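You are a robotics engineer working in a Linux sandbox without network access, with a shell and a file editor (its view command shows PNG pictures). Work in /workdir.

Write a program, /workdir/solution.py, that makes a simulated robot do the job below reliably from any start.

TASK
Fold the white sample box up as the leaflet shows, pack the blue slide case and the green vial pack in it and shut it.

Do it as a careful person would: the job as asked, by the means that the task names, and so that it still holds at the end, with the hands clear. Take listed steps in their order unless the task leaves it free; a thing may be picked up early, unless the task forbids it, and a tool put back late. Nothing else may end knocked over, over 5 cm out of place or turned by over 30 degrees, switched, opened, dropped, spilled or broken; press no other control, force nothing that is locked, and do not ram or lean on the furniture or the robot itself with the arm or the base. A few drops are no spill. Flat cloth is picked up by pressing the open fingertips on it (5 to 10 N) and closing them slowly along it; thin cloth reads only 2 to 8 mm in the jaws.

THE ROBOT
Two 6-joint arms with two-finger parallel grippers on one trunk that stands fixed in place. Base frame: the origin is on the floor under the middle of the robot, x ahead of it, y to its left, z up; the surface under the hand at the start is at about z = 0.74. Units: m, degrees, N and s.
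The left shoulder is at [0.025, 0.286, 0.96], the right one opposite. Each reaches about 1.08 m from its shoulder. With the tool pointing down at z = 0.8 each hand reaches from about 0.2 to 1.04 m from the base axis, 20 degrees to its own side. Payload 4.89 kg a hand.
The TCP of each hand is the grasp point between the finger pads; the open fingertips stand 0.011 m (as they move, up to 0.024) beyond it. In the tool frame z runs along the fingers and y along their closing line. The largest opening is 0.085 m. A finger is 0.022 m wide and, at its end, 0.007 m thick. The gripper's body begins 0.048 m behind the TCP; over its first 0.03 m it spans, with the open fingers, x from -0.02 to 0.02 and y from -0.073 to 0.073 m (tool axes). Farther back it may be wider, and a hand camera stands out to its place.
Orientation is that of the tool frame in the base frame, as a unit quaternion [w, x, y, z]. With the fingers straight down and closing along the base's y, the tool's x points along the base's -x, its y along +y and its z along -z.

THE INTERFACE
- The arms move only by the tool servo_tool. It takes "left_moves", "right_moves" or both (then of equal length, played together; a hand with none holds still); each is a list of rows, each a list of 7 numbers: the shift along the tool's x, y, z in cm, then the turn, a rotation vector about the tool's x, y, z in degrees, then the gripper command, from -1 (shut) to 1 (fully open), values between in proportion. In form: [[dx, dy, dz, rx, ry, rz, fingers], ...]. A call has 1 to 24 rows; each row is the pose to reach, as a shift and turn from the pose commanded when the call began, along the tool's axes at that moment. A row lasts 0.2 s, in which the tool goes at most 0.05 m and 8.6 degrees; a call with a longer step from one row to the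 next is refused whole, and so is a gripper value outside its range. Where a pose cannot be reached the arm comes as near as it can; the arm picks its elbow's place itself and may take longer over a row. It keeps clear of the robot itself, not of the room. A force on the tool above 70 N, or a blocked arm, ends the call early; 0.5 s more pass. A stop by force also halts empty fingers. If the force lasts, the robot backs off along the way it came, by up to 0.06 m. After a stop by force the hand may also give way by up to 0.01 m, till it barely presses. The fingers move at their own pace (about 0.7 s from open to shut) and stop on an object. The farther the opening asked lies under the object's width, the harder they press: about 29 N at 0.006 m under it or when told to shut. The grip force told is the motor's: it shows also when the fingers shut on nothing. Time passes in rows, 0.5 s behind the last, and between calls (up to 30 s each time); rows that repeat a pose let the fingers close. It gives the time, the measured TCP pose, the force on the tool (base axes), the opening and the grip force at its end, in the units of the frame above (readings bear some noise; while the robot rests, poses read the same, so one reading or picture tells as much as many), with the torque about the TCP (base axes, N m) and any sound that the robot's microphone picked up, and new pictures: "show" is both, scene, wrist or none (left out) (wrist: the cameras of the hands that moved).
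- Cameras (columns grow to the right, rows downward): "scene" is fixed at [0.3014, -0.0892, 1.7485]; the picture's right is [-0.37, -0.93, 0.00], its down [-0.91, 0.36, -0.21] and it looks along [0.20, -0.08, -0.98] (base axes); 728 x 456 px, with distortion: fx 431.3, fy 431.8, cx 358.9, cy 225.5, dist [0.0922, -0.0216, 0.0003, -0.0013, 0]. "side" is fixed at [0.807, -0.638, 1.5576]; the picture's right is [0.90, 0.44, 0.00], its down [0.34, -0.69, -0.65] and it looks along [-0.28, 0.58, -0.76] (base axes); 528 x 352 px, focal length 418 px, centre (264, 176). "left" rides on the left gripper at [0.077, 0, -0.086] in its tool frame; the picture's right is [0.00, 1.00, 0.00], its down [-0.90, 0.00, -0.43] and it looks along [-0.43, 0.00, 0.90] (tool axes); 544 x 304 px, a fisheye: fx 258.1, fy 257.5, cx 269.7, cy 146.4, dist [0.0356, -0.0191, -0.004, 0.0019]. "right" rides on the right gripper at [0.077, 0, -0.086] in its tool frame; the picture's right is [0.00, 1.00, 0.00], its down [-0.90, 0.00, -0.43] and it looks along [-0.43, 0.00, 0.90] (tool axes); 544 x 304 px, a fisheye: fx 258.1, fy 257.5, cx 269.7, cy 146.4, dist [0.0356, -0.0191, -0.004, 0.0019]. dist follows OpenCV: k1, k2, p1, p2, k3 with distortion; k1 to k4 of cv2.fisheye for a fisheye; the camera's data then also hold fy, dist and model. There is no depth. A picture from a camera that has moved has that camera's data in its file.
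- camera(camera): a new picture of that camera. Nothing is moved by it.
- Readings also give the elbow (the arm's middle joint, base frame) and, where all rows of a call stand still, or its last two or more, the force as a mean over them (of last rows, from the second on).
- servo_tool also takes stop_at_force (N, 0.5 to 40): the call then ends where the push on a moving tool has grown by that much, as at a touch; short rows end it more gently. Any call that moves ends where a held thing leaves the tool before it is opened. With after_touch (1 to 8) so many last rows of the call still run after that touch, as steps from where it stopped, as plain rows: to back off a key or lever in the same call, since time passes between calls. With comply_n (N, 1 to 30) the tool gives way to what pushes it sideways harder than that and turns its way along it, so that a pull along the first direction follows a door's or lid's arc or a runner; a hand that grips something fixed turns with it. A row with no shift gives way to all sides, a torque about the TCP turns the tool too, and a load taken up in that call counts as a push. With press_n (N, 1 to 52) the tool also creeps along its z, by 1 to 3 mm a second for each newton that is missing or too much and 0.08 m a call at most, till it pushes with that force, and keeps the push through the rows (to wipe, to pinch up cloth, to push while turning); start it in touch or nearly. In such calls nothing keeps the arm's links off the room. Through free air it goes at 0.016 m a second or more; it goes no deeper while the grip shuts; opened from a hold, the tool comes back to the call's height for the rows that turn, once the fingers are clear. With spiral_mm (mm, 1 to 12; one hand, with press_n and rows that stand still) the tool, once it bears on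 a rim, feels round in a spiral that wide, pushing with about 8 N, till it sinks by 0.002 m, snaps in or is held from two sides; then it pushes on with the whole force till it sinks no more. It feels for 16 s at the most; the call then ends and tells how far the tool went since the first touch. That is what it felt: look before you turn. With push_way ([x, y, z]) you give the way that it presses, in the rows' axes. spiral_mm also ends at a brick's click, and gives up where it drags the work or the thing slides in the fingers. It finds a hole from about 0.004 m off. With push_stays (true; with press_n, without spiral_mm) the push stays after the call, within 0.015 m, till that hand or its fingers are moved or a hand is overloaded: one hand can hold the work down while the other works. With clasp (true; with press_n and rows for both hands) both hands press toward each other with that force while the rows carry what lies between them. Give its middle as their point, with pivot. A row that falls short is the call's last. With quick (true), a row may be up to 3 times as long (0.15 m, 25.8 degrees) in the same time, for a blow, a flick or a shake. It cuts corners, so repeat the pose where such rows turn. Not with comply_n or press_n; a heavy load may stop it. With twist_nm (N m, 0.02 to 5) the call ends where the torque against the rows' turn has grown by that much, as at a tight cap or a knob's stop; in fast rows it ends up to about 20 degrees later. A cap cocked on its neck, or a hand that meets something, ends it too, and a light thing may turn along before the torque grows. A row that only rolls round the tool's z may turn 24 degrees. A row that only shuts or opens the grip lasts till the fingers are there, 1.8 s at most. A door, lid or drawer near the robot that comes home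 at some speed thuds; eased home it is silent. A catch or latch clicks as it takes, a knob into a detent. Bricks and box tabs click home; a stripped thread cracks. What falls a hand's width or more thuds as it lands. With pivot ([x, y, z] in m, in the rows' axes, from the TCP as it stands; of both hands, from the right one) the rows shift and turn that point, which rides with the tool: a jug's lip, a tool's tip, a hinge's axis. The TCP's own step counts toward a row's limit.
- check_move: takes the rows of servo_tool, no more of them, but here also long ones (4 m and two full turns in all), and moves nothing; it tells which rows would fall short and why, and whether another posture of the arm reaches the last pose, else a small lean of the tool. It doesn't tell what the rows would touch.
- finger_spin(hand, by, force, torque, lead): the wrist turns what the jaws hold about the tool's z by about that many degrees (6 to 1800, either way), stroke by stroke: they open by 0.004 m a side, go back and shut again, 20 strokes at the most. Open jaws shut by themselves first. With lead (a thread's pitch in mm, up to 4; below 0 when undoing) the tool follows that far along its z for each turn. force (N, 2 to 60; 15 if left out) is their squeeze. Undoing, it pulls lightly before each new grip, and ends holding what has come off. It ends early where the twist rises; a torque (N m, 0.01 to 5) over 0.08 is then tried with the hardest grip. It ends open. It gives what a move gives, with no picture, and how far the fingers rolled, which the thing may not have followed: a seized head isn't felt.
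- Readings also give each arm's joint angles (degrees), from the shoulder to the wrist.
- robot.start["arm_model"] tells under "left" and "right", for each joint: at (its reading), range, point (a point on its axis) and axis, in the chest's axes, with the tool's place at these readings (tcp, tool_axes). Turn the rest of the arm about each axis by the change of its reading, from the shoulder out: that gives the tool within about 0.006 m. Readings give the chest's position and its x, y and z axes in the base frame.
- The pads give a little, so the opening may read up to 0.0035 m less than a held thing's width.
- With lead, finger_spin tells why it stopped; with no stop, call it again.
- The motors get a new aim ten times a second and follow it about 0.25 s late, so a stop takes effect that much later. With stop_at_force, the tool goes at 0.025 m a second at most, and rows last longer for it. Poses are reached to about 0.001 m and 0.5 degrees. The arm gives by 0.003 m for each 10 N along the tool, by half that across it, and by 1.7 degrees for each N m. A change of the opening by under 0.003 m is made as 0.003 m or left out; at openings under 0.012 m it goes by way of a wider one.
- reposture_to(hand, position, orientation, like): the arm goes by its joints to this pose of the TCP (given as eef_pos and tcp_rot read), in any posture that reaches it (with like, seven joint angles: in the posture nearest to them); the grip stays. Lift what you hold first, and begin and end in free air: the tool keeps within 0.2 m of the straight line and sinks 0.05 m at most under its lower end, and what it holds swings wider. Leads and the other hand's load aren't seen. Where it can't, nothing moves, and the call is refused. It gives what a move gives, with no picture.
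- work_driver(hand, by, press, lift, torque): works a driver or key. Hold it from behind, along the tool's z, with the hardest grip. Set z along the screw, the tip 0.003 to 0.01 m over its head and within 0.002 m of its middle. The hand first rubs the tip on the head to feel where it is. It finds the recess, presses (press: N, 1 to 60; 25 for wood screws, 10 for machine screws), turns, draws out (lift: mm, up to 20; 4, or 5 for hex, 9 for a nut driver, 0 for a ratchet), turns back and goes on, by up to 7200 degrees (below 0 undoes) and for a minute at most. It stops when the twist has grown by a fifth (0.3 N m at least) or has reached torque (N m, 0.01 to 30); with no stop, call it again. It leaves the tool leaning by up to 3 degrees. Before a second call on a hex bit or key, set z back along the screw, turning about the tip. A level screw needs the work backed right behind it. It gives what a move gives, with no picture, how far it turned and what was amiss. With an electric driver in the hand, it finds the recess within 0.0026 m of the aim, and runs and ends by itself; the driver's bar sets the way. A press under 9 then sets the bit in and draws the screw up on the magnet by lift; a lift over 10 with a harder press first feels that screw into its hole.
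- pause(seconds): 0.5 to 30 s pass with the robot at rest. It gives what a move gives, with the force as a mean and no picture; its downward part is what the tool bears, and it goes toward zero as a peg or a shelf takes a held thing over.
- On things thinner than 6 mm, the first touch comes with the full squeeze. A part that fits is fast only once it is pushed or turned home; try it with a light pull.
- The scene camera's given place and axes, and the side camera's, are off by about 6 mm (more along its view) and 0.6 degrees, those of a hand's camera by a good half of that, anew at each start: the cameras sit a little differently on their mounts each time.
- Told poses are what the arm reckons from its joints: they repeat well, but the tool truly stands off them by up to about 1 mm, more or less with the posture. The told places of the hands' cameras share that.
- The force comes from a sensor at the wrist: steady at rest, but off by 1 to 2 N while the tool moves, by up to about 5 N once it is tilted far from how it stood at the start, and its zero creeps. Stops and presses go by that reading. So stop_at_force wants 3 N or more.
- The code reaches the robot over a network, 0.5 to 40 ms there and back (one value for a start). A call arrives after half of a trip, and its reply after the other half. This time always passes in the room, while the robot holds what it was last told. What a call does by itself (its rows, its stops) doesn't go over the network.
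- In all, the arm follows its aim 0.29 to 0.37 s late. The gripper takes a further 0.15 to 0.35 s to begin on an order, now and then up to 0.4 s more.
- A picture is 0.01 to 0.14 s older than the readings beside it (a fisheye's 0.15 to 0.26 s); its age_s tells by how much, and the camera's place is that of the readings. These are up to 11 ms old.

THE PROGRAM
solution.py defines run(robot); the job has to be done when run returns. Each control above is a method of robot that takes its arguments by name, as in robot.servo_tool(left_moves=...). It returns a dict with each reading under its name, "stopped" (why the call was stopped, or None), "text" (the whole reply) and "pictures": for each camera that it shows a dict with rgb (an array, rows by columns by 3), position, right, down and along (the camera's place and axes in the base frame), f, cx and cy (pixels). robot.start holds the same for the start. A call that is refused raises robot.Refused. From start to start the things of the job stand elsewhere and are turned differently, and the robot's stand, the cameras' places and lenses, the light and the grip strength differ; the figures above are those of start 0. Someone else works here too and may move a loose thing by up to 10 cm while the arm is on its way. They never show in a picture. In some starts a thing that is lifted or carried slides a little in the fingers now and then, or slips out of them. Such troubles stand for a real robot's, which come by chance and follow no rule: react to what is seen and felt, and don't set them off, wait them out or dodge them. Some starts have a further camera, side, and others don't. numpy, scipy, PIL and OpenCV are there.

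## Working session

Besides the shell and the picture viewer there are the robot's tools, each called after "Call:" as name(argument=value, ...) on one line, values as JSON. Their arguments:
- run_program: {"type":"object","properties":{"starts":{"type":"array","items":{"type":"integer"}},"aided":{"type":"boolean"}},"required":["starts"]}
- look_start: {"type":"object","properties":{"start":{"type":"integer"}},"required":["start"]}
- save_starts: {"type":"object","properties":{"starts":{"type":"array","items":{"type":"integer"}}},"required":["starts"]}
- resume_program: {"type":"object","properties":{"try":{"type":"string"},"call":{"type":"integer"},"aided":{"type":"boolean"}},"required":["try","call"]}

Start 0 reads:
time: 0.0
left_eef_pos: [0.6157, 0.1374, 1.049]
left_tcp_rot: [0.0, 0.0, 1.0, 0.0]
left_contact_force: [0.0, 0.0, 0.0]
left_torque: [0.0, 0.0, 0.0]
left_width: 0.0851
left_gripper_force: 0.0
left_joint angles: [14.6, 17.0, 0.0, 84.1, 101.1, 90.0, 14.6]
left_elbow: [0.1792, 0.3818, 1.366]
right_eef_pos: [0.518, -0.3807, 0.9848]
right_tcp_rot: [0.0, -0.001, 1.0, 0.0]
right_contact_force: [0.0, 0.0, 0.0]
right_torque: [0.0, 0.0, 0.0]
right_width: 0.0851
right_gripper_force: 0.1
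right_joint angles: [-12.1, -2.6, 0.0, 116.3, 113.8, 90.0, -12.1]
right_elbow: [0.0431, -0.4092, 1.385]
chest position: [0.0001, -0.0, 0.9602]
chest axes: [[1.0, 0.0004, 0.0], [-0.0004, 1.0, 0.0], [0.0, 0.0, 1.0]]
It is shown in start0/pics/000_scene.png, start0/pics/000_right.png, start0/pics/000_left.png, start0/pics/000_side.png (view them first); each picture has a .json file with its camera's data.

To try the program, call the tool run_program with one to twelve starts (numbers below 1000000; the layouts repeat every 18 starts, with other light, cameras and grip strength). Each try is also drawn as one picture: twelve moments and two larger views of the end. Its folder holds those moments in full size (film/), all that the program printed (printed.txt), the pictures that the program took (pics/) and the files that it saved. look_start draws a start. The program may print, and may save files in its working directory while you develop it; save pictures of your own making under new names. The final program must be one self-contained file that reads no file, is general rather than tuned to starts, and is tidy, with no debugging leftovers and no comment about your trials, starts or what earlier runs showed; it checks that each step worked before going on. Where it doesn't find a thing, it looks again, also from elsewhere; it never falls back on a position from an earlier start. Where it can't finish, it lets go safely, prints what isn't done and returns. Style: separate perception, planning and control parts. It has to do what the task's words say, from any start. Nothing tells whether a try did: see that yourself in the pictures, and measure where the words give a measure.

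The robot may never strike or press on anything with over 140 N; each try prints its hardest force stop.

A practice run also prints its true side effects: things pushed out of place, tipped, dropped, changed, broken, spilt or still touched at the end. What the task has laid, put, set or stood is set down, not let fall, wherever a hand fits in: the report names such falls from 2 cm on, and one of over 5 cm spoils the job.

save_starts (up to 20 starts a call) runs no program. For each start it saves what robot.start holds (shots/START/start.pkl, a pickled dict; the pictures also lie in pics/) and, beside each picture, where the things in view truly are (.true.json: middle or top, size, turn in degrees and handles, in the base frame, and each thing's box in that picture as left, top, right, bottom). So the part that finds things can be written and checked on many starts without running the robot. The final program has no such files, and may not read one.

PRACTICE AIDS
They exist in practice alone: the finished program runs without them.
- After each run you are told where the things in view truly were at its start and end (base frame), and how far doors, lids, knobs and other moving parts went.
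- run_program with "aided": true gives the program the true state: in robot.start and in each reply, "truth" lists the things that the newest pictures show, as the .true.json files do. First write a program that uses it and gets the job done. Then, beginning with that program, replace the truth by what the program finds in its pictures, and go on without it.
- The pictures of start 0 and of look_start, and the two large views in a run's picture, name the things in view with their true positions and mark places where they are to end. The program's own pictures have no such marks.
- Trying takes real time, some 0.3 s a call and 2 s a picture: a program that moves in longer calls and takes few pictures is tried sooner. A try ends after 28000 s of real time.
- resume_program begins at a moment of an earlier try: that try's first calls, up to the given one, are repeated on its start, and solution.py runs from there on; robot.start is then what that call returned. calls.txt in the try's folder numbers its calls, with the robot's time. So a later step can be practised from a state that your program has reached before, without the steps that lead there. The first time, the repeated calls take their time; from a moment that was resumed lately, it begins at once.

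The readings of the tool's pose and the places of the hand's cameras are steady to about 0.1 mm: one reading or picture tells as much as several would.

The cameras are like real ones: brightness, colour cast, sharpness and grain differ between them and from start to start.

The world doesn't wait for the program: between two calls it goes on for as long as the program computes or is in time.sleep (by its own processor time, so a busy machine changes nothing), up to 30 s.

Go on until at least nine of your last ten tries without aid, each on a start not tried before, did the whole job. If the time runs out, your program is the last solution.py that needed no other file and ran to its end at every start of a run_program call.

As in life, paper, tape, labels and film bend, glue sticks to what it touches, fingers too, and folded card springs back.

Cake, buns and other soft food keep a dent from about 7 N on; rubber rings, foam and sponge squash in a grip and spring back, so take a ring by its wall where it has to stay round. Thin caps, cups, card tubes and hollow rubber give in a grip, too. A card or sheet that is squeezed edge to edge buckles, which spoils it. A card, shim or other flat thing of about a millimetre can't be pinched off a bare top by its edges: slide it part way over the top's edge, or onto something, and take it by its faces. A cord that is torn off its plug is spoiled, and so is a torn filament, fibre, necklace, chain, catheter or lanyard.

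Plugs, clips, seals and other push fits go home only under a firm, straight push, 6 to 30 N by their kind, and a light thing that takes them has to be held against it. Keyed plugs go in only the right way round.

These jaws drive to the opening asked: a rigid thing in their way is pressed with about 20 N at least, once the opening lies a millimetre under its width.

```bash
cd /workdir; ls -laR . | head -60; cat start0/pics/*.json; nproc; free -g; python3 -V; python3 -c "import cv2, scipy, numpy; print(cv2.__version__, scipy.__version__, numpy.__version__)"
```

```text
.:
total 16
drwxr-xr-x  4 agent agent 4096 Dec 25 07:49 .
drwxr-xr-x 22 root  root  4096 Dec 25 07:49 ..
drwxr-xr-x  2 agent agent 4096 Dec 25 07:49 pics
drwxr-xr-x  3 agent agent 4096 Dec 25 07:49 start0

./pics:
total 8
drwxr-xr-x 2 agent agent 4096 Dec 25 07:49 .
drwxr-xr-x 4 agent agent 4096 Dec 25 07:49 ..

./start0:
total 12
drwxr-xr-x 3 agent agent 4096 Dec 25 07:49 .
drwxr-xr-x 4 agent agent 4096 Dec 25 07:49 ..
drwxr-xr-x 2 agent agent 4096 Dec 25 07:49 pics

./start0/pics:
total 1304
drwxr-xr-x 2 agent agent   4096 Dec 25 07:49 .
drwxr-xr-x 3 agent agent   4096 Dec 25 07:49 ..
-rw-r--r-- 1 agent agent    272 Jan  1  1970 000_left.json
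-rw-r--r-- 1 agent agent 245683 Jan  1  1970 000_left.png
-rw-r--r-- 1 agent agent    273 Jan  1  1970 000_right.json
-rw-r--r-- 1 agent agent 263096 Jan  1  1970 000_right.png
-rw-r--r-- 1 agent agent    278 Jan  1  1970 000_scene.json
-rw-r--r-- 1 agent agent 472894 Jan  1  1970 000_scene.png
-rw-r--r-- 1 agent agent    195 Jan  1  1970 000_side.json
-rw-r--r-- 1 agent agent 320899 Jan  1  1970 000_side.png
{"position": [0.5392, 0.138, 1.1347], "right": [-0.0015, 1.0, -0.0009], "down": [0.9025, 0.0017, 0.4308], "along": [0.4308, -0.0003, -0.9025], "f": 258.1, "cx": 269.7, "cy": 146.4, "fy": 257.5, "dist": [0.0356, -0.0191, -0.004, 0.0019], "model": "fisheye", "age_s": 0.231}{"position": [0.441, -0.3802, 1.0708], "right": [-0.0014, 1.0, -0.0011], "down": [0.9022, 0.0018, 0.4313], "along": [0.4313, -0.0004, -0.9022], "f": 258.1, "cx": 269.7, "cy": 146.4, "fy": 257.5, "dist": [0.0356, -0.0191, -0.004, 0.0019], "model": "fisheye", "age_s": 0.186}{"position": [0.3014, -0.0892, 1.7485], "right": [-0.3686, -0.9296, 0.0], "down": [-0.9088, 0.3603, -0.2106], "along": [0.1957, -0.0776, -0.9776], "f": 431.3, "cx": 358.9, "cy": 225.5, "fy": 431.8, "dist": [0.0922, -0.0216, 0.0003, -0.0013, 0], "model": "radial", "age_s": 0.11}{"position": [0.807, -0.638, 1.5576], "right": [0.8981, 0.4398, 0.0], "down": [0.3355, -0.6852, -0.6465], "along": [-0.2843, 0.5806, -0.7629], "f": 418.3, "cx": 264.0, "cy": 176.0, "age_s": 0.08}2
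               total        used        free      shared  buff/cache   available
Mem:               3           0           3           0           0           3
Swap:              0           0           0
Python 3.13.15
4.12.0 1.16.1 2.3.5
```

View /workdir/start0/pics/000_scene.png

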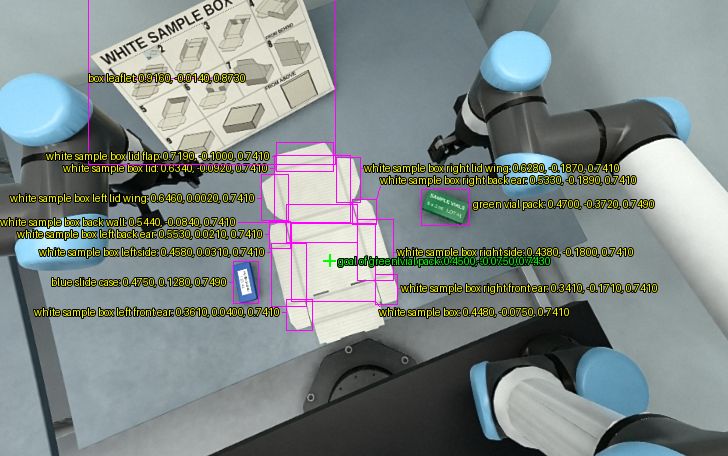

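View /workdir/start0/pics/000_right.png

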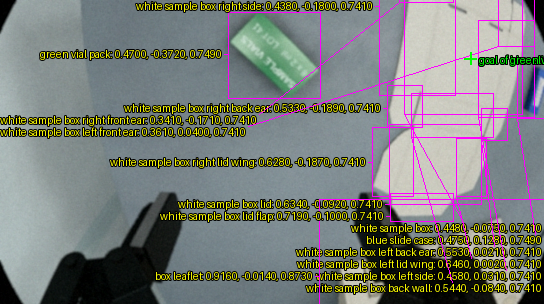

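View /workdir/start0/pics/000_left.png

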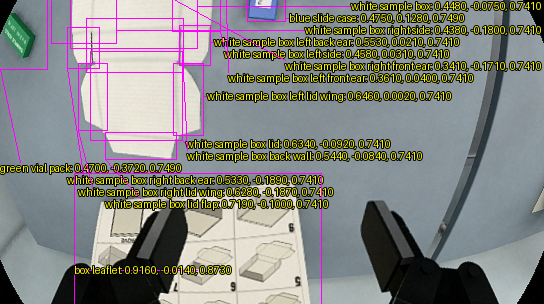

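View /workdir/start0/pics/000_side.png

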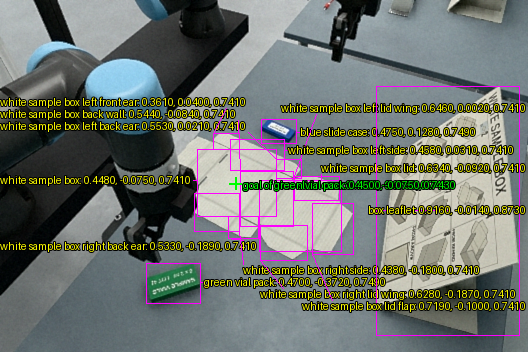

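Call:
save_starts(starts=[0,1,2,3,4,5,6,7,8,9,10,11,12,13,14,15,16,17])

```text
shots/0: start.pkl, pics/000_scene.true.json, pics/000_right.true.json, pics/000_left.true.json, pics/000_side.true.json
shots/1: start.pkl, pics/000_scene.true.json, pics/000_right.true.json, pics/000_left.true.json, pics/000_side.true.json
shots/2: start.pkl, pics/000_scene.true.json, pics/000_right.true.json, pics/000_left.true.json, pics/000_side.true.json
shots/3: start.pkl, pics/000_scene.true.json, pics/000_right.true.json, pics/000_left.true.json, pics/000_side.true.json
shots/4: start.pkl, pics/000_scene.true.json, pics/000_right.true.json, pics/000_left.true.json, pics/000_side.true.json
shots/5: start.pkl, pics/000_scene.true.json, pics/000_right.true.json, pics/000_left.true.json, pics/000_side.true.json
shots/6: start.pkl, pics/000_scene.true.json, pics/000_right.true.json, pics/000_left.true.json, pics/000_side.true.json
shots/7: start.pkl, pics/000_scene.true.json, pics/000_right.true.json, pics/000_left.true.json, pics/000_side.true.json
shots/8: start.pkl, pics/000_scene.true.json, pics/000_right.true.json, pics/000_left.true.json, pics/000_side.true.json
shots/9: start.pkl, pics/000_scene.true.json, pics/000_right.true.json, pics/000_left.true.json, pics/000_side.true.json
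shots/10: start.pkl, pics/000_scene.true.json, pics/000_right.true.json, pics/000_left.true.json, pics/000_side.true.json
shots/11: start.pkl, pics/000_scene.true.json, pics/000_right.true.json, pics/000_left.true.json, pics/000_side.true.json
shots/12: start.pkl, pics/000_scene.true.json, pics/000_right.true.json, pics/000_left.true.json, pics/000_side.true.json
shots/13: start.pkl, pics/000_scene.true.json, pics/000_right.true.json, pics/000_left.true.json, pics/000_side.true.json
shots/14: start.pkl, pics/000_scene.true.json, pics/000_right.true.json, pics/000_left.true.json, pics/000_side.true.json
shots/15: start.pkl, pics/000_scene.true.json, pics/000_right.true.json, pics/000_left.true.json, pics/000_side.true.json
shots/16: start.pkl, pics/000_scene.true.json, pics/000_right.true.json, pics/000_left.true.json, pics/000_side.true.json
shots/17: start.pkl, pics/000_scene.true.json, pics/000_right.true.json, pics/000_left.true.json, pics/000_side.true.json
```

```bash
cd /workdir; ls -R shots/0 shots/1; cat shots/0/pics/000_scene.true.json; python3 -c "
import pickle
s=pickle.load(open('shots/0/start.pkl','rb'))
for k,v in s.items():
    if k=='pictures':
        for c,p in v.items(): print(c,{a:(b if a!='rgb' else b.shape) for a,b in p.items()})
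    else: print(k,repr(v))
"
```

```text
shots/0:
pics
start.pkl

shots/0/pics:
000_left.json
000_left.png
000_left.true.json
000_right.json
000_right.png
000_right.true.json
000_scene.json
000_scene.png
000_scene.true.json
000_side.json
000_side.png
000_side.true.json

shots/1:
pics
start.pkl

shots/1/pics:
000_left.json
000_left.png
000_left.true.json
000_right.json
000_right.png
000_right.true.json
000_scene.json
000_scene.png
000_scene.true.json
000_side.json
000_side.png
000_side.true.json
{"time_s": 0.0, "things": [{"name": "white sample box", "centre": [0.448, -0.075, 0.741], "size": [0.163, 0.143, 0.003], "yaw": -95.0, "tilt": 0, "foot_top_z": [0.74, 0.743], "box": [291, 223, 375, 301]}, {"name": "blue slide case", "centre": [0.475, 0.128, 0.749], "size": [0.089, 0.039, 0.018], "yaw": 173.0, "tilt": 0, "foot_top_z": [0.74, 0.758], "box": [233, 261, 258, 303]}, {"name": "white sample box inside", "top": [0.45, -0.075, 0.743], "size": [0.136, 0.106], "yaw": -95.0}, {"name": "green vial pack", "centre": [0.47, -0.372, 0.749], "size": [0.1, 0.05, 0.018], "yaw": -134.0, "tilt": 0, "foot_top_z": [0.74, 0.758], "box": [421, 189, 469, 225]}, {"name": "white sample box right back ear", "centre": [0.533, -0.189, 0.741], "handles": [[0.554, -0.186, 0.741]], "moves": "turns", "axis": [-0.09, -1.0, 0.0], "pivot": [0.506, -0.187, 0.741], "now": 0.0, "shut_open": [90.0, 0.0], "box": [352, 199, 376, 224]}, {"name": "white sample box right side", "centre": [0.438, -0.18, 0.741], "moves": "turns", "axis": [-1.0, 0.09, 0.0], "pivot": [0.441, -0.156, 0.741], "now": -0.0, "shut_open": [90.0, 0.0], "box": [357, 219, 393, 280]}, {"name": "white sample box right lid wing", "centre": [0.628, -0.187, 0.741], "handles": [[0.637, -0.202, 0.741]], "moves": "turns", "axis": [-1.0, 0.09, 0.0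], "pivot": [0.627, -0.169, 0.741], "now": 0.0, "shut_open": [90.0, 0.0], "box": [336, 157, 360, 202]}, {"name": "white sample box left back ear", "centre": [0.553, 0.021, 0.741], "handles": [[0.572, 0.01, 0.741]], "moves": "turns", "axis": [-0.09, -1.0, 0.0], "pivot": [0.526, 0.025, 0.741], "now": 0.0, "shut_open": [90.0, 0.0], "box": [269, 221, 290, 248]}, {"name": "white sample box left lid wing", "centre": [0.646, 0.002, 0.741], "handles": [[0.658, 0.015, 0.741]], "moves": "turns", "axis": [1.0, -0.09, 0.0], "pivot": [0.641, -0.015, 0.741], "now": 0.0, "shut_open": [90.0, 0.0], "box": [261, 174, 288, 220]}, {"name": "white sample box left side", "centre": [0.458, 0.031, 0.741], "moves": "turns", "axis": [1.0, -0.09, 0.0], "pivot": [0.456, 0.007, 0.741], "now": -0.0, "shut_open": [90.0, 0.0], "box": [271, 243, 306, 306]}, {"name": "white sample box right front ear", "centre": [0.341, -0.171, 0.741], "handles": [[0.319, -0.164, 0.741]], "moves": "turns", "axis": [0.09, 1.0, 0.0], "pivot": [0.37, -0.174, 0.741], "now": -0.0, "shut_open": [90.0, 0.0], "box": [375, 274, 397, 304]}, {"name": "white sample box lid", "centre": [0.634, -0.092, 0.741], "moves": "turns", "axis": [-0.09, -1.0, 0.0], "pivot": [0.567, -0.086, 0.741], "now": -0.0, "shut_open": [90.0, 0.0], "box": [274, 155, 350, 222]}, {"name": "white sample box back wall", "centre": [0.544, -0.084, 0.741], "moves": "turns", "axis": [-0.09, -1.0, 0.0], "pivot": [0.52, -0.081, 0.741], "now": -0.0, "shut_open": [90.0, 0.0], "box": [286, 204, 357, 242]}, {"name": "box leaflet", "centre": [0.916, -0.014, 0.873], "size": [0.42, 0.193, 0.265], "yaw": -80.0, "tilt": 0, "foot_top_z": [0.74, 1.005], "box": [88, -13, 335, 164]}, {"name": "white sample box lid flap", "centre": [0.719, -0.1, 0.741], "handles": [[0.732, -0.101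, 0.741]], "moves": "turns", "axis": [-0.09, -1.0, 0.0], "pivot": [0.7, -0.098, 0.741], "now": 0.0, "shut_open": [90.0, 0.0], "box": [276, 142, 333, 171]}, {"name": "white sample box left front ear", "centre": [0.361, 0.04, 0.741], "handles": [[0.338, 0.032, 0.741]], "moves": "turns", "axis": [0.09, 1.0, 0.0], "pivot": [0.39, 0.038, 0.741], "now": -0.0, "shut_open": [90.0, 0.0], "box": [286, 299, 312, 330]}]}stopped None
text 'time: 0.0\nleft_eef_pos: [0.6157, 0.1374, 1.049]\nleft_tcp_rot: [0.0, 0.0, 1.0, 0.0]\nleft_contact_force: [0.0, 0.0, 0.0]\nleft_torque: [0.0, 0.0, 0.0]\nleft_width: 0.0851\nleft_gripper_force: 0.0\nleft_joint angles: [14.6, 17.0, 0.0, 84.1, 101.1, 90.0, 14.6]\nleft_elbow: [0.1792, 0.3818, 1.366]\nright_eef_pos: [0.518, -0.3807, 0.9848]\nright_tcp_rot: [0.0, -0.001, 1.0, 0.0]\nright_contact_force: [0.0, 0.0, 0.0]\nright_torque: [0.0, 0.0, 0.0]\nright_width: 0.0851\nright_gripper_force: 0.1\nright_joint angles: [-12.1, -2.6, 0.0, 116.3, 113.8, 90.0, -12.1]\nright_elbow: [0.0431, -0.4092, 1.385]\nchest position: [0.0001, -0.0, 0.9602]\nchest axes: [[1.0, 0.0004, 0.0], [-0.0004, 1.0, 0.0], [0.0, 0.0, 1.0]]'
time 0.0
left_eef_pos [0.6157, 0.1374, 1.049]
left_tcp_rot [0.0, 0.0, 1.0, 0.0]
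left_contact_force [0.0, 0.0, 0.0]
left_torque [0.0, 0.0, 0.0]
left_width 0.0851
left_gripper_force 0.0
left_joint angles [14.6, 17.0, 0.0, 84.1, 101.1, 90.0, 14.6]
left_elbow [0.1792, 0.3818, 1.366]
right_eef_pos [0.518, -0.3807, 0.9848]
right_tcp_rot [0.0, -0.001, 1.0, 0.0]
right_contact_force [0.0, 0.0, 0.0]
right_torque [0.0, 0.0, 0.0]
right_width 0.0851
right_gripper_force 0.1
right_joint angles [-12.1, -2.6, 0.0, 116.3, 113.8, 90.0, -12.1]
right_elbow [0.0431, -0.4092, 1.385]
chest position [0.0001, -0.0, 0.9602]
chest axes [[1.0, 0.0004, 0.0], [-0.0004, 1.0, 0.0], [0.0, 0.0, 1.0]]
scene {'position': array([ 0.3014, -0.0892,  1.7485]), 'right': array([-0.3686, -0.9296,  0.    ]), 'down': array([-0.9088,  0.3603, -0.2106]), 'along': array([ 0.1957, -0.0776, -0.9776]), 'f': 431.3, 'cx': 358.9, 'cy': 225.5, 'fy': 431.8, 'dist': array([ 0.0922, -0.0216,  0.0003, -0.0013,  0.    ]), 'model': 'radial', 'age_s': 0.11, 'rgb': (456, 728, 3)}
right {'position': array([ 0.441 , -0.3802,  1.0708]), 'right': array([-0.0014,  1.    , -0.0011]), 'down': array([0.9022, 0.0018, 0.4313]), 'along': array([ 4.313e-01, -4.000e-04, -9.022e-01]), 'f': 258.1, 'cx': 269.7, 'cy': 146.4, 'fy': 257.5, 'dist': array([ 0.0356, -0.0191, -0.004 ,  0.0019]), 'model': 'fisheye', 'age_s': 0.186, 'rgb': (304, 544, 3)}
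left {'position': array([0.5392, 0.138 , 1.1347]), 'right': array([-1.5e-03,  1.0e+00, -9.0e-04]), 'down': array([0.9025, 0.0017, 0.4308]), 'along': array([ 4.308e-01, -3.000e-04, -9.025e-01]), 'f': 258.1, 'cx': 269.7, 'cy': 146.4, 'fy': 257.5, 'dist': array([ 0.0356, -0.0191, -0.004 ,  0.0019]), 'model': 'fisheye', 'age_s': 0.231, 'rgb': (304, 544, 3)}
side {'position': array([ 0.807 , -0.638 ,  1.5576]), 'right': array([0.8981, 0.4398, 0.    ]), 'down': array([ 0.3355, -0.6852, -0.6465]), 'along': array([-0.2843,  0.5806, -0.7629]), 'f': 418.3, 'cx': 264.0, 'cy': 176.0, 'age_s': 0.08, 'rgb': (352, 528, 3)}
arm_model {'left': {'at': [14.56, 17.03, 0.0, 84.07, 101.1, 89.99, 14.58], 'range': [[-170.0, 170.0], [-95.0, 112.0], [0.0, 0.0], [2.0, 164.0], [-66.0, 273.0], [-170.0, 170.0], [-175.0, 175.0]], 'point': [[0.06, 0.42, 0.0], [0.0253, 0.2864, 0.0], [0.0253, 0.2864, 0.0], [0.1787, 0.3819, 0.4064], [0.551, 0.2852, 0.3308], [0.5191, 0.1623, 0.3308], [0.6159, 0.1371, 0.2308]], 'axis': [[0.0, 0.0, -1.0], [0.2515, 0.9679, 0.0], [0.0, 0.0, 0.0], [0.2515, 0.9679, 0.0], [-0.2515, -0.9679, 0.0], [0.9679, -0.2515, -0.0002], [0.0002, 0.0001, 1.0]], 'slides': [False, False, False, False, False, False, False], 'tcp': [0.6158, 0.1371, 0.0888], 'tool_axes': [[-1.0, -0.0004, 0.0002], [-0.0004, 1.0, -0.0001], [-0.0002, -0.0001, -1.0]]}, 'right': {'at': [-12.06, -2.62, 0.0, 116.34, 113.76, 90.0, -12.09], 'range': [[-170.0, 170.0], [-95.0, 112.0], [0.0, 0.0], [2.0, 164.0], [-66.0, 273.0], [-170.0, 170.0], [-175.0, 175.0]], 'point': [[0.06, -0.42, 0.0], [0.0888, -0.285, 0.0], [0.0888, -0.285, 0.0], [0.0425, -0.4091, 0.4246], [0.3934, -0.4841, 0.2669], [0.42, -0.3599, 0.2669], [0.5178, -0.3808, 0.167]], 'axis': [[0.0, 0.0, 1.0], [0.209, 0.9779, 0.0], [0.0, 0.0, 0.0], [0.209, 0.9779, 0.0], [-0.209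, -0.9779, 0.0], [-0.9779, 0.209, -0.0008], [0.0008, -0.0001, -1.0]], 'slides': [False, False, False, False, False, False, False], 'tcp': [0.5179, -0.3808, 0.0249], 'tool_axes': [[-1.0, -0.0005, -0.0008], [-0.0005, 1.0, -0.0001], [0.0008, -0.0001, -1.0]]}}
```

```bash
cd /workdir; mkdir -p dev; python3 -c "
import cv2,numpy as np
im=cv2.imread('shots/0/pics/000_scene.png')
cv2.imwrite('dev/a.png',cv2.resize(im[0:360,60:480],None,fx=3,fy=3,interpolation=cv2.INTER_CUBIC))
ims=[cv2.imread(f'shots/{i}/pics/000_scene.png') for i in range(18)]
print([i.shape for i in ims])
for k in range(3):
  s=ims[k*6:k*6+6]
  cv2.imwrite(f'dev/m{k}.png',np.vstack([np.hstack(s[0:2]),np.hstack(s[2:4]),np.hstack(s[4:6])]))
"
```

```text
[(456, 728, 3), (456, 728, 3), (456, 728, 3), (456, 728, 3), (456, 728, 3), (456, 728, 3), (456, 728, 3), (456, 728, 3), (456, 728, 3), (456, 728, 3), (456, 728, 3), (456, 728, 3), (456, 728, 3), (456, 728, 3), (456, 728, 3), (456, 728, 3), (456, 728, 3), (456, 728, 3)]
```

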